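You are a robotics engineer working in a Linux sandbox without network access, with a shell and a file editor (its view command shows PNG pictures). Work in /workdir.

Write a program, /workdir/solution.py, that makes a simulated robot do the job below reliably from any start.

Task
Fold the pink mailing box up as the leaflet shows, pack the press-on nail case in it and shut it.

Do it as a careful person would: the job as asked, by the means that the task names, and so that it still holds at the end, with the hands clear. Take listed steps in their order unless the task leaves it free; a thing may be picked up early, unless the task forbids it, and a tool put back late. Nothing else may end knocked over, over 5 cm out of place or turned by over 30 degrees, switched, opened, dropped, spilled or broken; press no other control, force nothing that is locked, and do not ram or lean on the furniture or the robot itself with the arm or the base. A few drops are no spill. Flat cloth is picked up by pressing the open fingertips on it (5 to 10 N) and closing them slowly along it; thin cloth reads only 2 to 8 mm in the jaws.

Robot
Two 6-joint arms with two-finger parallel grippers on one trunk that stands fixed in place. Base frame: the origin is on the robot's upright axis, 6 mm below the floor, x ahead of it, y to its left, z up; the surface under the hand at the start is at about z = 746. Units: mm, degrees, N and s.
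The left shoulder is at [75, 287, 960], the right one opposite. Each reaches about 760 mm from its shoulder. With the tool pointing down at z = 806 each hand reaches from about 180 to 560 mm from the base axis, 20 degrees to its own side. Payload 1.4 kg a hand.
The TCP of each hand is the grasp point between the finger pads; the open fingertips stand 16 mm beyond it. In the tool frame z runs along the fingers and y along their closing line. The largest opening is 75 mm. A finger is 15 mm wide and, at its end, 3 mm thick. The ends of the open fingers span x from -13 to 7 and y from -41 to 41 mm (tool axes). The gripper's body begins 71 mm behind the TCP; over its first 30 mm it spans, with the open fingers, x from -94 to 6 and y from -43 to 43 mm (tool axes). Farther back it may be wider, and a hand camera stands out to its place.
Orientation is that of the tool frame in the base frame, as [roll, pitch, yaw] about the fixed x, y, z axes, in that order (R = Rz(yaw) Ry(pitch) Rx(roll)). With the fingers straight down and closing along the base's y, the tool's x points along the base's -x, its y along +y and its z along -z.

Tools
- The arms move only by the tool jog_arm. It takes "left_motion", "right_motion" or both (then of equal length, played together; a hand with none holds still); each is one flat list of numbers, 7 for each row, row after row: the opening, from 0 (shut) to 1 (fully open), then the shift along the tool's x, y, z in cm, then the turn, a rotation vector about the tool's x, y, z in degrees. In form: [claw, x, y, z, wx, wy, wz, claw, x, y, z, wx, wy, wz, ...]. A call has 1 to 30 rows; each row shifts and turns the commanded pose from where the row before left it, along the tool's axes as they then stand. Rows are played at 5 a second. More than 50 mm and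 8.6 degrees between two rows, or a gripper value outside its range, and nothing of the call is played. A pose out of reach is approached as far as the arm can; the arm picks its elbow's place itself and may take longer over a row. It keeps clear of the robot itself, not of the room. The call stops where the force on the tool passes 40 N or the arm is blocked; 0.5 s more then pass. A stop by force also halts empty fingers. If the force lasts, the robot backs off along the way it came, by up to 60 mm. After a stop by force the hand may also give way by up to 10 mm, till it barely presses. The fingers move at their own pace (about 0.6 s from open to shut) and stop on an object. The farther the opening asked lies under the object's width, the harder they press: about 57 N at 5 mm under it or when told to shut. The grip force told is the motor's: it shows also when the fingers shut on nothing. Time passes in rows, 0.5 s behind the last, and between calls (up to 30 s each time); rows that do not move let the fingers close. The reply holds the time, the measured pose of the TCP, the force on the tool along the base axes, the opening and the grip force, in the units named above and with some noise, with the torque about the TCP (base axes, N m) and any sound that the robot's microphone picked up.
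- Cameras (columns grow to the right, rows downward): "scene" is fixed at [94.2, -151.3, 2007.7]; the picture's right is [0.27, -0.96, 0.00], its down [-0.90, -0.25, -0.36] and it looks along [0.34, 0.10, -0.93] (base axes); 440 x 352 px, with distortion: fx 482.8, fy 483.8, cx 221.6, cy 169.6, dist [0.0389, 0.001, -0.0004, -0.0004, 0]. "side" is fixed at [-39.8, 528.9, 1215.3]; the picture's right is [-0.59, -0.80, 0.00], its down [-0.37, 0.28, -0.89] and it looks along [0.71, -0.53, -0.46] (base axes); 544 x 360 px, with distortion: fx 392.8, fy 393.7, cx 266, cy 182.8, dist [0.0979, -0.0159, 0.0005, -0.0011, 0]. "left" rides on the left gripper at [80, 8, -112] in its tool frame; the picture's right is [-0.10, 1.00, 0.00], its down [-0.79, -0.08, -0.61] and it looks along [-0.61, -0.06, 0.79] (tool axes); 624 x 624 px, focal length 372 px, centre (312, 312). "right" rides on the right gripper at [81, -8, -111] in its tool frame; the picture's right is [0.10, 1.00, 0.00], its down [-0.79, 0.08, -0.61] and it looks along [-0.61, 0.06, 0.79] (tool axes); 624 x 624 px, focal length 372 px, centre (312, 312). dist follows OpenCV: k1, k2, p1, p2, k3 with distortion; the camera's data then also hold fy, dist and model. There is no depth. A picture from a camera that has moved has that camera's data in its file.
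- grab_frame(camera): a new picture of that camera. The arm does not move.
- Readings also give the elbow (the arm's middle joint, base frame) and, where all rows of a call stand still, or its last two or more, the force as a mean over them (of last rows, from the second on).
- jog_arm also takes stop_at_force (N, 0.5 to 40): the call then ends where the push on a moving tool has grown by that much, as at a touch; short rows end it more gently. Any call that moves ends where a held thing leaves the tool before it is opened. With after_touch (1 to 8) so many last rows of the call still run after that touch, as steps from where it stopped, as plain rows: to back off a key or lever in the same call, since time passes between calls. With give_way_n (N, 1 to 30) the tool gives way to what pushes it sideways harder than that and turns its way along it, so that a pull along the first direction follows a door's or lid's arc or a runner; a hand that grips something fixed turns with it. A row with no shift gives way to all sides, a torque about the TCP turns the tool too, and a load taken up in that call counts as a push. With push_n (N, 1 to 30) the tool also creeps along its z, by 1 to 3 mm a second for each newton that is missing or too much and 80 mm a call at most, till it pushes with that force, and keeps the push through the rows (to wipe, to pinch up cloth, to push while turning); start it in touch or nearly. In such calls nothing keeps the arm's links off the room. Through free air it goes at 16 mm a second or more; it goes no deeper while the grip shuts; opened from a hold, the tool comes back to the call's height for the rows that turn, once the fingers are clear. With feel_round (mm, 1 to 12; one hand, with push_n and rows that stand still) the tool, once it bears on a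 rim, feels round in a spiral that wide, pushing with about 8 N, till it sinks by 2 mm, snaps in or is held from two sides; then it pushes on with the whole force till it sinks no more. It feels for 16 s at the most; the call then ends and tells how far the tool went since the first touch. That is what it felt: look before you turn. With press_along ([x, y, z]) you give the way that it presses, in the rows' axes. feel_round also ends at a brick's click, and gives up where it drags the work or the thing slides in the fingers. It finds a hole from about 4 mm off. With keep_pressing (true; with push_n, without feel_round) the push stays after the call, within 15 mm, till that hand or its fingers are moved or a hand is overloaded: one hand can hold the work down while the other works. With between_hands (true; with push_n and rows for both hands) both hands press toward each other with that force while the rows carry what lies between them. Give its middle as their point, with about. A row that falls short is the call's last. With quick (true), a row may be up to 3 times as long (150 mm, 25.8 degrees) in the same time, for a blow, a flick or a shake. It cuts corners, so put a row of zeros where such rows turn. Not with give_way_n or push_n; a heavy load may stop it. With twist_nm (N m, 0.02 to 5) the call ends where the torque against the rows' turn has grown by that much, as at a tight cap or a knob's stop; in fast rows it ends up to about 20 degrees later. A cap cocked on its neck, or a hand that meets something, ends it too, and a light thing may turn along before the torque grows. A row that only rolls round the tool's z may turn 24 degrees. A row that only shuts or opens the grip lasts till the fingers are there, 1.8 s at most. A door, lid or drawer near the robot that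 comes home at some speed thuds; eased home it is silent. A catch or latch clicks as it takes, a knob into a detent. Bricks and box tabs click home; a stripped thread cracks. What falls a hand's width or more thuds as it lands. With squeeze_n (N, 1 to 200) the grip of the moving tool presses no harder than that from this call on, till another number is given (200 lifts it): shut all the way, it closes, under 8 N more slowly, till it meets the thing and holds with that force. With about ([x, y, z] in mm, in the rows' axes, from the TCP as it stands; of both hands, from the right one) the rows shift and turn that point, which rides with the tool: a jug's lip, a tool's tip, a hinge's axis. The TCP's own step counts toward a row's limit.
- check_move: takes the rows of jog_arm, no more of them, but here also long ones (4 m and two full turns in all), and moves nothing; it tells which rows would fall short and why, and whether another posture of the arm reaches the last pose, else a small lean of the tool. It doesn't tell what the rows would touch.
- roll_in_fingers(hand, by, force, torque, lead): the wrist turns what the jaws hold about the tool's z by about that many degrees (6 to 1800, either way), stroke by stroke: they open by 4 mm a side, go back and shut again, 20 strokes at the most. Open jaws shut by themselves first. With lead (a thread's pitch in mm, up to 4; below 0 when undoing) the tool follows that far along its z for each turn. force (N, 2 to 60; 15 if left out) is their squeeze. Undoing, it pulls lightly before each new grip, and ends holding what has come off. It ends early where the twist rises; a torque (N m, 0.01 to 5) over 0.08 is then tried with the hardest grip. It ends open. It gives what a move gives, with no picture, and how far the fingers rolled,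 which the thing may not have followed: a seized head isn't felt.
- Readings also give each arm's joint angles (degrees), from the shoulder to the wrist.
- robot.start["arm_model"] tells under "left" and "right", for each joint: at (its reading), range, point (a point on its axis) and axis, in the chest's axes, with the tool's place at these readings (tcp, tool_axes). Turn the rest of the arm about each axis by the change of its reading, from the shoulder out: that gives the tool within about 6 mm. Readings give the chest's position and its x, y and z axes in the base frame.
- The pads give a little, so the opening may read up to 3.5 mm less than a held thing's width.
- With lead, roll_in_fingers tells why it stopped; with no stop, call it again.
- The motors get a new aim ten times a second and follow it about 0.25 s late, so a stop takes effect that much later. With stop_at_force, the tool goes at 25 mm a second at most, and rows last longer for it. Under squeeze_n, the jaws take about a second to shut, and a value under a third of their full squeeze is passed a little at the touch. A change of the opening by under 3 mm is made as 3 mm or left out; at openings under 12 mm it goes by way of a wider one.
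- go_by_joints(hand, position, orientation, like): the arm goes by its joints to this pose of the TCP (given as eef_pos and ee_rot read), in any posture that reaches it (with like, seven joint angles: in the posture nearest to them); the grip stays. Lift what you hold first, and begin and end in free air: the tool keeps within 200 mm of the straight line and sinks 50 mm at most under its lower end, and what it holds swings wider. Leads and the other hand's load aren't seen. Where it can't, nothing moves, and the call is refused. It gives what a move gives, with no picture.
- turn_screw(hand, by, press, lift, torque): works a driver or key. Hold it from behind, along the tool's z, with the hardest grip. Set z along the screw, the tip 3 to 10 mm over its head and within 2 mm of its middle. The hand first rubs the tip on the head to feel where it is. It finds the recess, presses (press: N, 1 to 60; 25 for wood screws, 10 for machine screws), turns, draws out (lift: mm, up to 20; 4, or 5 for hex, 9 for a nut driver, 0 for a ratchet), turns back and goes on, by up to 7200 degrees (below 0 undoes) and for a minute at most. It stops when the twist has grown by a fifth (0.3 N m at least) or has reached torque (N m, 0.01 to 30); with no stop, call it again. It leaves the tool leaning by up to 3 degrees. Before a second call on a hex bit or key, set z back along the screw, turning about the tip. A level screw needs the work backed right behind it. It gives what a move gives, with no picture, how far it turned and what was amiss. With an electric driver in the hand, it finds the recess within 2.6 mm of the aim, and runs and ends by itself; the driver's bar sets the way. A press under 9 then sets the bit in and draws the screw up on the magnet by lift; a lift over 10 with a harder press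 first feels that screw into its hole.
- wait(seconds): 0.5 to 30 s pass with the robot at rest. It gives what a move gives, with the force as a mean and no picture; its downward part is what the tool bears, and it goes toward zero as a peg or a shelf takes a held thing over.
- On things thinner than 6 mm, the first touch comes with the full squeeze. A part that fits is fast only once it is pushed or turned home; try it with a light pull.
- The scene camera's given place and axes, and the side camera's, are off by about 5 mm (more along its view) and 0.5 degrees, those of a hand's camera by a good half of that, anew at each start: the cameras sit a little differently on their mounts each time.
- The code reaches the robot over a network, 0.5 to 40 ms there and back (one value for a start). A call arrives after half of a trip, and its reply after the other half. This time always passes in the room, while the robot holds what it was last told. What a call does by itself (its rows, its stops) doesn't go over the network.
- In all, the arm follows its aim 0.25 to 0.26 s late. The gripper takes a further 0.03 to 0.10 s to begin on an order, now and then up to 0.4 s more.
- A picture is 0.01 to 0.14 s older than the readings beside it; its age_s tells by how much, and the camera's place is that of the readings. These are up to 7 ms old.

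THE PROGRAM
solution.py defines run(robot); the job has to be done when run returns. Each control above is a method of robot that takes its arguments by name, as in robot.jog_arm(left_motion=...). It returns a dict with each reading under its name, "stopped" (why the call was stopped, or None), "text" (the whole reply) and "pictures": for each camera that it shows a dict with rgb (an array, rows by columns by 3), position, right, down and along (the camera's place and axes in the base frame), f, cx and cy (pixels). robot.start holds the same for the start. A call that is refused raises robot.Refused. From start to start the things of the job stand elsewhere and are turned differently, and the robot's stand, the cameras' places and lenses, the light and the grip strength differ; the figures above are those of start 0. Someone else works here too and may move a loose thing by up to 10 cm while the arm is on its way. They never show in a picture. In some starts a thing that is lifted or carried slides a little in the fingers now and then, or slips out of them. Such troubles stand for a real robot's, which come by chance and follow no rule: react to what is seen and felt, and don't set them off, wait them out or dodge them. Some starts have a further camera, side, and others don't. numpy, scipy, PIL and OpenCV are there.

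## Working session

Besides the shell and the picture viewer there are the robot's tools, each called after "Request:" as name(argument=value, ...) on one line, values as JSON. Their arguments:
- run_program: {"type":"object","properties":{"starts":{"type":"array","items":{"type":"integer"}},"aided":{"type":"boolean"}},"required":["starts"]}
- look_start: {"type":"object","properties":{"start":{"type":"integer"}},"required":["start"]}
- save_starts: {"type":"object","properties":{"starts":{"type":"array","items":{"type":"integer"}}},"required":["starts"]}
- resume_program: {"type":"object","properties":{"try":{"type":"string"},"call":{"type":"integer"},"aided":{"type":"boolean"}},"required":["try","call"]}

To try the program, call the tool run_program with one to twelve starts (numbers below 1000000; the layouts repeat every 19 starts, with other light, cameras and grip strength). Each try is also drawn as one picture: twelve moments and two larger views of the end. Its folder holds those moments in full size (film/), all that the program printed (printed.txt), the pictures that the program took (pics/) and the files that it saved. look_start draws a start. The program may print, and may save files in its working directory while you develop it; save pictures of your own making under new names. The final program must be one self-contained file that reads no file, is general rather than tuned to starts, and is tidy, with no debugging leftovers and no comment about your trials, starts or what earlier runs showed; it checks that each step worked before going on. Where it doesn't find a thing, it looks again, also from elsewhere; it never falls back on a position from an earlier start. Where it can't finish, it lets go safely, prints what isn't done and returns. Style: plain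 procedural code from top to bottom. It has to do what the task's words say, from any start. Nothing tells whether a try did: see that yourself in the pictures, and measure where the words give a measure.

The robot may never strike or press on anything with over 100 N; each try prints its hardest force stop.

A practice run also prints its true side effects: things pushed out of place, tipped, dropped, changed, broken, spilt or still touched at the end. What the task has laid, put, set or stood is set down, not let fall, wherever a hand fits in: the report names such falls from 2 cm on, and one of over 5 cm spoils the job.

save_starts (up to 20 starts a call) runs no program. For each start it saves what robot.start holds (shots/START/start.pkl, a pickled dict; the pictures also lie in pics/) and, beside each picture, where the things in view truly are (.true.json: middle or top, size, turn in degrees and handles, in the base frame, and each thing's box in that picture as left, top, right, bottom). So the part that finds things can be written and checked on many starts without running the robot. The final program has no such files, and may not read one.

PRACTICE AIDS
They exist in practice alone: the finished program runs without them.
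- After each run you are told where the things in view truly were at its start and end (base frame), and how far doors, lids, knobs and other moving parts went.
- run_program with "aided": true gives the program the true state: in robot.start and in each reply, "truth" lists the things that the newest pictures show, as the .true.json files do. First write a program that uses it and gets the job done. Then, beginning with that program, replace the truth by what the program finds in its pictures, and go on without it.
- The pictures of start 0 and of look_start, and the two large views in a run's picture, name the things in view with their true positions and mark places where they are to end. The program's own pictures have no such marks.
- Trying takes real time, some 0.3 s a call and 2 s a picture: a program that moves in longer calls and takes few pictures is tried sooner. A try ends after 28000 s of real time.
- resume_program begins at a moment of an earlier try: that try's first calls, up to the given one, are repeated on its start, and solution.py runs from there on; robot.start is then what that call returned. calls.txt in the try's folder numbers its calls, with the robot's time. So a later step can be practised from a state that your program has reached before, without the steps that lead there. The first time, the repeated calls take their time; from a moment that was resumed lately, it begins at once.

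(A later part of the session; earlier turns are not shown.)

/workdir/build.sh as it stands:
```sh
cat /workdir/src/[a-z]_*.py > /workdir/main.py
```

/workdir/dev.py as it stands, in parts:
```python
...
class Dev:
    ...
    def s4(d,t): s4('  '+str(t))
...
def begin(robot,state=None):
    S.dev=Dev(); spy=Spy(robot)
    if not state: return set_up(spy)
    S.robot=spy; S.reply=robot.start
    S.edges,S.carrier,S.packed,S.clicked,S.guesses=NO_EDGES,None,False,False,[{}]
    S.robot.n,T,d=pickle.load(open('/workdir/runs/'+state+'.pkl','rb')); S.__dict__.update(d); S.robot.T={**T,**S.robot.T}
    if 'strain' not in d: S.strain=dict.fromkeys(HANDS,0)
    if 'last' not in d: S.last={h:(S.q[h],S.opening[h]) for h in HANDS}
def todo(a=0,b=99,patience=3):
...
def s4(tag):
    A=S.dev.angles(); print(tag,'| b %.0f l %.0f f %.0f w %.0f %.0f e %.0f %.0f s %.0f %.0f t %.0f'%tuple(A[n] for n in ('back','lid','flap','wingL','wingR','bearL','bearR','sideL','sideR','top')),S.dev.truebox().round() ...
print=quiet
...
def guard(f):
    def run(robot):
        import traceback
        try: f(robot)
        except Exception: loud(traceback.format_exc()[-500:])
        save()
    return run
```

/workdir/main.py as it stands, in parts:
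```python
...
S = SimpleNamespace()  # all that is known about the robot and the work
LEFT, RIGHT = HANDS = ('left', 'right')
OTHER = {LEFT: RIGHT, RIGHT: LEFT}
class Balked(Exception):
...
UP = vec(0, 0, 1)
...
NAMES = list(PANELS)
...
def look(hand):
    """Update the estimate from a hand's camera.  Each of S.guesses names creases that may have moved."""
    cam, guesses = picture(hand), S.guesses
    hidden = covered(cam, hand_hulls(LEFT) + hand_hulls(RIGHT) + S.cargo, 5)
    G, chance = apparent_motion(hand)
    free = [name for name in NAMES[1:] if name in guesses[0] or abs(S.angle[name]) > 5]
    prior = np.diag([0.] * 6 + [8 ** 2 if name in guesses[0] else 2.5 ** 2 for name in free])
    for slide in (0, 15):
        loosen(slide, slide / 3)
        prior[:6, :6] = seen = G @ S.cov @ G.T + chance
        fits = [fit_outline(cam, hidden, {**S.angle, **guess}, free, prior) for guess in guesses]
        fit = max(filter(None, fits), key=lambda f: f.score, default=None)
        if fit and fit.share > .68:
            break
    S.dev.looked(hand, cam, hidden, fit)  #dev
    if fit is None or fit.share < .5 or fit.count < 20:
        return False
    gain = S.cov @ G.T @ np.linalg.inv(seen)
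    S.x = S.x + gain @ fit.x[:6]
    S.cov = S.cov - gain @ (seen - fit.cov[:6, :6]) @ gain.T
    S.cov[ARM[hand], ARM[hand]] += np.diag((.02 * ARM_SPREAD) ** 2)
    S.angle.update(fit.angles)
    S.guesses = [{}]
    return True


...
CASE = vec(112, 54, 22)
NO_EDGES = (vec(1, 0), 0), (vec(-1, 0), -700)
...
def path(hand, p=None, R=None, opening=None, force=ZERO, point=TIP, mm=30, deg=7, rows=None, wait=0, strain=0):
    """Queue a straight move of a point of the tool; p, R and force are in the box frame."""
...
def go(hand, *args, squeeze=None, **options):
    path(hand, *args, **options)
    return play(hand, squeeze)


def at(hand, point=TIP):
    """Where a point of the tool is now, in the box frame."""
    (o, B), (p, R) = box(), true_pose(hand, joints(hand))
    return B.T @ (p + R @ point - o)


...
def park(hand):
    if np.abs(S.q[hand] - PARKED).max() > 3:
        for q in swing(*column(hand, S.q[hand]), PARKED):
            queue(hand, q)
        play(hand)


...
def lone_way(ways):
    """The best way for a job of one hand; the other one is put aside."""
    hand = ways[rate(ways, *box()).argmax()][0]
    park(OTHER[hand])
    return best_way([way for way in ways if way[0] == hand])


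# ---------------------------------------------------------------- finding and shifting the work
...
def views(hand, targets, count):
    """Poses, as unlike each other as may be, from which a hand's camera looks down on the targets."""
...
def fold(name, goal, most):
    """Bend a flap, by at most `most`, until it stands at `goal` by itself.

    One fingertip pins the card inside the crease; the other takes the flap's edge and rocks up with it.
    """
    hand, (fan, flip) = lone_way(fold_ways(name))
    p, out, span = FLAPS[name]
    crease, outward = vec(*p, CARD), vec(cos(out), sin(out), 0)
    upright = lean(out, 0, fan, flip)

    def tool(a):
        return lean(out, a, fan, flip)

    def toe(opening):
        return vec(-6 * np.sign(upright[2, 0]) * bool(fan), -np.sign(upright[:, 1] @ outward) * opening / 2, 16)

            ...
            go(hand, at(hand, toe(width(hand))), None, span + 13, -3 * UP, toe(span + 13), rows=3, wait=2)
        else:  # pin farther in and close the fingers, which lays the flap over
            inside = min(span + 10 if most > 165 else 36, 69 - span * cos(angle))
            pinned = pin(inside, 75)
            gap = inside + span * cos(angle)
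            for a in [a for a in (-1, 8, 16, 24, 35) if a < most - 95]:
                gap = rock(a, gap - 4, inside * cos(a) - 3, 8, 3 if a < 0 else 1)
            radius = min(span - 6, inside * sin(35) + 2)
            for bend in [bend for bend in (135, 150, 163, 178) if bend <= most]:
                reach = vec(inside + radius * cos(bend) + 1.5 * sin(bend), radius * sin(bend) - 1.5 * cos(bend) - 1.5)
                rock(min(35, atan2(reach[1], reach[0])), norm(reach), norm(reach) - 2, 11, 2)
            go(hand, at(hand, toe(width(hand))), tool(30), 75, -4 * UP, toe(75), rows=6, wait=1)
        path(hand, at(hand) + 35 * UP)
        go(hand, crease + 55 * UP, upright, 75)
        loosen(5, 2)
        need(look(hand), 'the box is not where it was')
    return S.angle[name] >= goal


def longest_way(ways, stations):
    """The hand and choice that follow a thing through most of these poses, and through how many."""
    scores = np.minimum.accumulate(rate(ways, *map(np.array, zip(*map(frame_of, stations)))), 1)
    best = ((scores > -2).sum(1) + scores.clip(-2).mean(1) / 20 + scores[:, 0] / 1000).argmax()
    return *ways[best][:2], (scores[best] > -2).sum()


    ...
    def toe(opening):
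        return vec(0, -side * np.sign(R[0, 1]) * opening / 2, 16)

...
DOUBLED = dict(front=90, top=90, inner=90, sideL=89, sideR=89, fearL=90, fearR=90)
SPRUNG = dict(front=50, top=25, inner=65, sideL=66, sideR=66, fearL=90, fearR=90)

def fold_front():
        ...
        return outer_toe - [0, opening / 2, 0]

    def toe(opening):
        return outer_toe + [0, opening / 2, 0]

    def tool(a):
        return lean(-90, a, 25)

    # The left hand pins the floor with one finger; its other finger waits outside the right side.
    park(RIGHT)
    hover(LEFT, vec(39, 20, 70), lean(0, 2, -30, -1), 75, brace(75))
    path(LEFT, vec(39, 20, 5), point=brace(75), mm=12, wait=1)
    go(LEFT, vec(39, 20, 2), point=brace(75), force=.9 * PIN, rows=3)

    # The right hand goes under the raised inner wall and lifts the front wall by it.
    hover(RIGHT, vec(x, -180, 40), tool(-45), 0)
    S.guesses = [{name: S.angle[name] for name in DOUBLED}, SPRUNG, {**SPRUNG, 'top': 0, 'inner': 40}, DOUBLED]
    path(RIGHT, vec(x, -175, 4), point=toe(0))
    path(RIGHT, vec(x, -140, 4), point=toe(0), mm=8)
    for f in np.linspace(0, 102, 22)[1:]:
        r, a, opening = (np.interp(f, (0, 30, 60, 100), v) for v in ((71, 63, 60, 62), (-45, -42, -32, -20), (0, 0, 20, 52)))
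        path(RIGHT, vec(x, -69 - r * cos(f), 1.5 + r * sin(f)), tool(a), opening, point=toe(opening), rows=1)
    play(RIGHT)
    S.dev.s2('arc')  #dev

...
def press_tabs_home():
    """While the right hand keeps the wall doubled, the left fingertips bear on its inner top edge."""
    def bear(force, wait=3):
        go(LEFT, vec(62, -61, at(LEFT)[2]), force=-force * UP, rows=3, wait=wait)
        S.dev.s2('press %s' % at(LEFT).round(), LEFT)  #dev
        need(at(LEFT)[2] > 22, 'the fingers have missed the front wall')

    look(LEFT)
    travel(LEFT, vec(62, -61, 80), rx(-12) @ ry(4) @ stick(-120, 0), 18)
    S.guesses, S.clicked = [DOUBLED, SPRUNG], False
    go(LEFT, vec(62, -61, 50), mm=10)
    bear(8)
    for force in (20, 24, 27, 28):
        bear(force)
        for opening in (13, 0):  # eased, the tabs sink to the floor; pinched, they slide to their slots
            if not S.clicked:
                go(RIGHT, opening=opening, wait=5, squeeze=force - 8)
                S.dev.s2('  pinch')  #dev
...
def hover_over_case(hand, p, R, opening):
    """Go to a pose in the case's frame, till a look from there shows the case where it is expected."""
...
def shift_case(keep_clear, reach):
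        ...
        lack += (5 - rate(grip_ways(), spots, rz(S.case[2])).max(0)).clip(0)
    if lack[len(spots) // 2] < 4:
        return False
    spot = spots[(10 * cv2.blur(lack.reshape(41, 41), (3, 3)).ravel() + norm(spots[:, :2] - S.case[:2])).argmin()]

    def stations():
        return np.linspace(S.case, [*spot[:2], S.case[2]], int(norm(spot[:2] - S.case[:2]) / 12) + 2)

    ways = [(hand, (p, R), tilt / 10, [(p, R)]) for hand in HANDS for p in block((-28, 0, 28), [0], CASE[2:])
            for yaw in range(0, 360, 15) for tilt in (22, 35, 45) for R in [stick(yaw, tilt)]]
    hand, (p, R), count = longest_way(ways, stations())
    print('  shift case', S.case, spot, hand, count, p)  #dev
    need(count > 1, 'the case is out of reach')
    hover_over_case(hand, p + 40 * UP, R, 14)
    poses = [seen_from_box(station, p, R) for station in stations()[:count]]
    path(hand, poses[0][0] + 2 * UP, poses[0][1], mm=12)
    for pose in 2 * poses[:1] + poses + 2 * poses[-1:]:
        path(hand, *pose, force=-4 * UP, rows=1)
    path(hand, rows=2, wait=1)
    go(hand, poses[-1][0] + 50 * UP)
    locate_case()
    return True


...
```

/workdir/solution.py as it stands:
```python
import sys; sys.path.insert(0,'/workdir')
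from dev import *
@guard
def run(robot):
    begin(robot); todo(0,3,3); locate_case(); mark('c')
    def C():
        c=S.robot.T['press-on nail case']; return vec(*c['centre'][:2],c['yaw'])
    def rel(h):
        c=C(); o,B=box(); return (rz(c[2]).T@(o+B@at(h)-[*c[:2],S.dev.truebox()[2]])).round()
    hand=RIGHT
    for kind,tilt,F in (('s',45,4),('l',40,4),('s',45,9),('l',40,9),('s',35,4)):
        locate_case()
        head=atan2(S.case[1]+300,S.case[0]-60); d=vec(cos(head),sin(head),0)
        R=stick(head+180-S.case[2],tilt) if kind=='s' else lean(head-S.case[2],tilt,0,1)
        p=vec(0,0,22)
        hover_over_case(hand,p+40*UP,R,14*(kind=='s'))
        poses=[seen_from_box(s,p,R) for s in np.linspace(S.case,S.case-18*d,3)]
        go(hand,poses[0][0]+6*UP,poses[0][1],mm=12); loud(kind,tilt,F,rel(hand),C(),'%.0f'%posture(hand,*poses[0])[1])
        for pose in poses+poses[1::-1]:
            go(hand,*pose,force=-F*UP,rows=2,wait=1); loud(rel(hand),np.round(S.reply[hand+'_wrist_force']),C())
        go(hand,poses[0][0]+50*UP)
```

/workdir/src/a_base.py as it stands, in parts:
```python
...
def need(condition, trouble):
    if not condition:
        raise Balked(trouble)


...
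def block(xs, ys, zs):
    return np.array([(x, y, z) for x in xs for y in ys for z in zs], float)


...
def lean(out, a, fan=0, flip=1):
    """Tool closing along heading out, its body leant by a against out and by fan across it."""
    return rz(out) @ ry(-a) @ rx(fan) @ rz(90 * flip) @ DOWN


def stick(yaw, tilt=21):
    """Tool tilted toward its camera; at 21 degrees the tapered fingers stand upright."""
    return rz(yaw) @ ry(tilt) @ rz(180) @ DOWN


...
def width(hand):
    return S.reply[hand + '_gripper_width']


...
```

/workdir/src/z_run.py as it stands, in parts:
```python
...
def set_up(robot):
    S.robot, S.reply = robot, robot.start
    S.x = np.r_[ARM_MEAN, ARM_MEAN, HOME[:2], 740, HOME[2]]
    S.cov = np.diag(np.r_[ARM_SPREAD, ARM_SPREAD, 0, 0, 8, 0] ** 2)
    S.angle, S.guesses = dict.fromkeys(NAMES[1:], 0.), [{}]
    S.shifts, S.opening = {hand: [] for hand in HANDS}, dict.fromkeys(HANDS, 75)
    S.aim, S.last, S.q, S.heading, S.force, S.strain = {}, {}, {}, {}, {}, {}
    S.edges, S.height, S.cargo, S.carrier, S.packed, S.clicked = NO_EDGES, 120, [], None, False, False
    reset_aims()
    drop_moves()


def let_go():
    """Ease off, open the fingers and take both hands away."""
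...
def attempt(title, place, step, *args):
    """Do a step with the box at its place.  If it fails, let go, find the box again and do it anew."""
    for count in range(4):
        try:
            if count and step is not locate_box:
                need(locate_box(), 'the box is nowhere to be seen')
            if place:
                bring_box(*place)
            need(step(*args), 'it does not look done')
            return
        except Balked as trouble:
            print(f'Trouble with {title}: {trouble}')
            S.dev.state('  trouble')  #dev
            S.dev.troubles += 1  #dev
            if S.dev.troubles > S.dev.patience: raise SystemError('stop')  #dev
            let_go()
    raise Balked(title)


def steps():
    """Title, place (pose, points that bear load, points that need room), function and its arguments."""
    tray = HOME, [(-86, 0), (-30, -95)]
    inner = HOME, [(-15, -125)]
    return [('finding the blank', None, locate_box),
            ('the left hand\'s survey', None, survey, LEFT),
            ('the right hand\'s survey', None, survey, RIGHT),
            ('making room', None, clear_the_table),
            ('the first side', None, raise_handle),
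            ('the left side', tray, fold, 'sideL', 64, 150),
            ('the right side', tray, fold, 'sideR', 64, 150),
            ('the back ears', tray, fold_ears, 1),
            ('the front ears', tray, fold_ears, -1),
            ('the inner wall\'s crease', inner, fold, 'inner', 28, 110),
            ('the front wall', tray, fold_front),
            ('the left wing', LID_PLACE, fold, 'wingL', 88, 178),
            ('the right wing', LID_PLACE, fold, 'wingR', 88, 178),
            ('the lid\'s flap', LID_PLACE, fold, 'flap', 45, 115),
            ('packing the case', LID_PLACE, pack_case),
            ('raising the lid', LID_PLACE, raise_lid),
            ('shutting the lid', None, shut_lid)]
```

```bash
cd /workdir && python3 - <<'E'
import re
def sub(f,a,b,n=1):
    s=open(f).read(); assert s.count(a)>=1,(f,a); open(f,'w').write(s.replace(a,b) if n==0 else s.replace(a,b,n))
open('ed.py','w').write('''def sub(f,a,b,n=1):
    f='/workdir/src/'+f+'.py' if '.' not in f else f
    s=open(f).read(); assert s.count(a)==1 or (n==0 and s.count(a)),(f,a,s.count(a)); open(f,'w').write(s.replace(a,b))
''')
from ed import sub
sub('g_case',"""    ways = [(hand, (p, R), tilt / 10, [(p, R)]) for hand in HANDS for p in block((-28, 0, 28), [0], CASE[2:])
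            for yaw in range(0, 360, 15) for tilt in (22, 35, 45) for R in [stick(yaw, tilt)]]
    hand, (p, R), count = longest_way(ways, stations())
    print('  shift case', S.case, spot, hand, count, p)  #dev
    need(count > 1, 'the case is out of reach')
    hover_over_case(hand, p + 40 * UP, R, 14)
""","""    p = (CASE[2] - 2) * UP
    ways = [(hand, R, a / 8, [(p, R)]) for hand in HANDS
            for out in range(0, 360, 15) for a in (0, 20, 32, 42, 50) for flip in (1, -1) for R in [lean(out, a, 0, flip)]]
    hand, R, count = longest_way(ways, stations())
    print('  shift case', S.case, spot, hand, count, R[:, 2])  #dev
    need(count > 1, 'the case is out of reach')
    hover_over_case(hand, p + 45 * UP, R, 0)
""")
sub('g_case',"path(hand, poses[0][0] + 2 * UP, poses[0][1], mm=12)","path(hand, poses[0][0] + 4 * UP, poses[0][1], mm=12)")
sub('f_fold',"""            for bend in [bend for bend in (135, 150, 163, 178) if bend <= most]:
""","""            for bend in np.arange(most, 127, -14)[::-1]:
""")
sub('f_fold',"""            go(hand, at(hand, toe(width(hand))), tool(30), 75, -4 * UP, toe(75), rows=6, wait=1)
""","""            go(hand, at(hand, toe(width(hand))), tool(30), 75, -4 * UP, toe(75), rows=6, wait=1)
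            most = min(178, most + 8)
""")
sub('f_fold','''"""Bend a flap, by at most `most`, until it stands at `goal` by itself.''','''"""Bend a flap over to `most`, and then farther if need be, until it stands at `goal` by itself.''')
sub('f_fold',"SPRUNG = dict(front=50, top=25, inner=65, sideL=66, sideR=66, fearL=90, fearR=90)",
"SPRUNG = [dict(DOUBLED, front=52, top=top, inner=inner, sideL=82, sideR=82) for top, inner in ((0, 36), (17, 45), (35, 70))]")
sub('f_fold',"S.guesses = [{name: S.angle[name] for name in DOUBLED}, SPRUNG, {**SPRUNG, 'top': 0, 'inner': 40}, DOUBLED]",
"S.guesses, S.clicked = [{name: S.angle[name] for name in DOUBLED}, *SPRUNG, DOUBLED], False")
sub('f_fold',"S.guesses, S.clicked = [DOUBLED, SPRUNG], False","S.guesses = [DOUBLED, *SPRUNG]")
sub('f_fold',"""    # The left hand pins the floor with one finger;""","""    if S.clicked and S.angle['front'] > 82:
        return True

    # The left hand pins the floor with one finger;""")
sub('b_see',"""    S.guesses = [{}]
    return True""","""    S.guesses, S.doubts = [{}], guesses if guesses[0] else S.doubts
    S.looks[hand] += 1
    return True""")
sub('e_shift',"""    park(OTHER[hand])
    seen = []
    for p, R in views(hand, block([0], (-60, 60, 160), [0]), 5):
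""","""    if S.looks[hand] >= 5:
        return True
    park(OTHER[hand])
    seen = []
    for p, R in views(hand, block([0], (-60, 60, 160), [0]), 5):
""")
sub('z_run',"S.angle, S.guesses = dict.fromkeys(NAMES[1:], 0.), [{}]","S.angle, S.guesses, S.looks = dict.fromkeys(NAMES[1:], 0.), [{}], dict.fromkeys(HANDS, 0)")
sub('z_run',"""    for count in range(4):
        try:
            if count and step is not locate_box:
""","""    S.doubts = [{}]
    for count in range(4):
        try:
            if count and step is not locate_box:
                S.guesses = S.guesses if S.guesses[0] else S.doubts
""")
sub('z_run',"""            ('the left side', tray, fold, 'sideL', 64, 150),
            ('the right side', tray, fold, 'sideR', 64, 150),
""","""            ('the left hand\\'s survey', tray, survey, LEFT),
            ('the right hand\\'s survey', tray, survey, RIGHT),
            ('the left side', tray, fold, 'sideL', 77, 163),
            ('the right side', tray, fold, 'sideR', 77, 163),
""")
open('src/z_run.py','a').write('''

def run(robot):
    set_up(robot)
    remaining = steps()
    try:
        while remaining:
            attempt(*remaining[0])
            remaining.pop(0)
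        let_go()
    except Balked:
        print('Not done:', ', '.join(step[0] for step in remaining))
''')
sub('dev.py',"S.edges,S.carrier,S.packed,S.clicked,S.guesses=NO_EDGES,None,False,False,[{}]","S.edges,S.carrier,S.packed,S.clicked,S.guesses,S.doubts,S.looks=NO_EDGES,None,False,False,[{}],[{}],dict.fromkeys(HANDS,9)")
E
sh build.sh; cat > whole.py <<'E'
import sys; sys.path.insert(0,'/workdir')
from dev import *
@guard
def run(robot):
    begin(robot); todo(0,99,4); let_go(); s4('end')
E
cp whole.py solution.py; python3 -c "import dev"; nproc
```

```text
2
```

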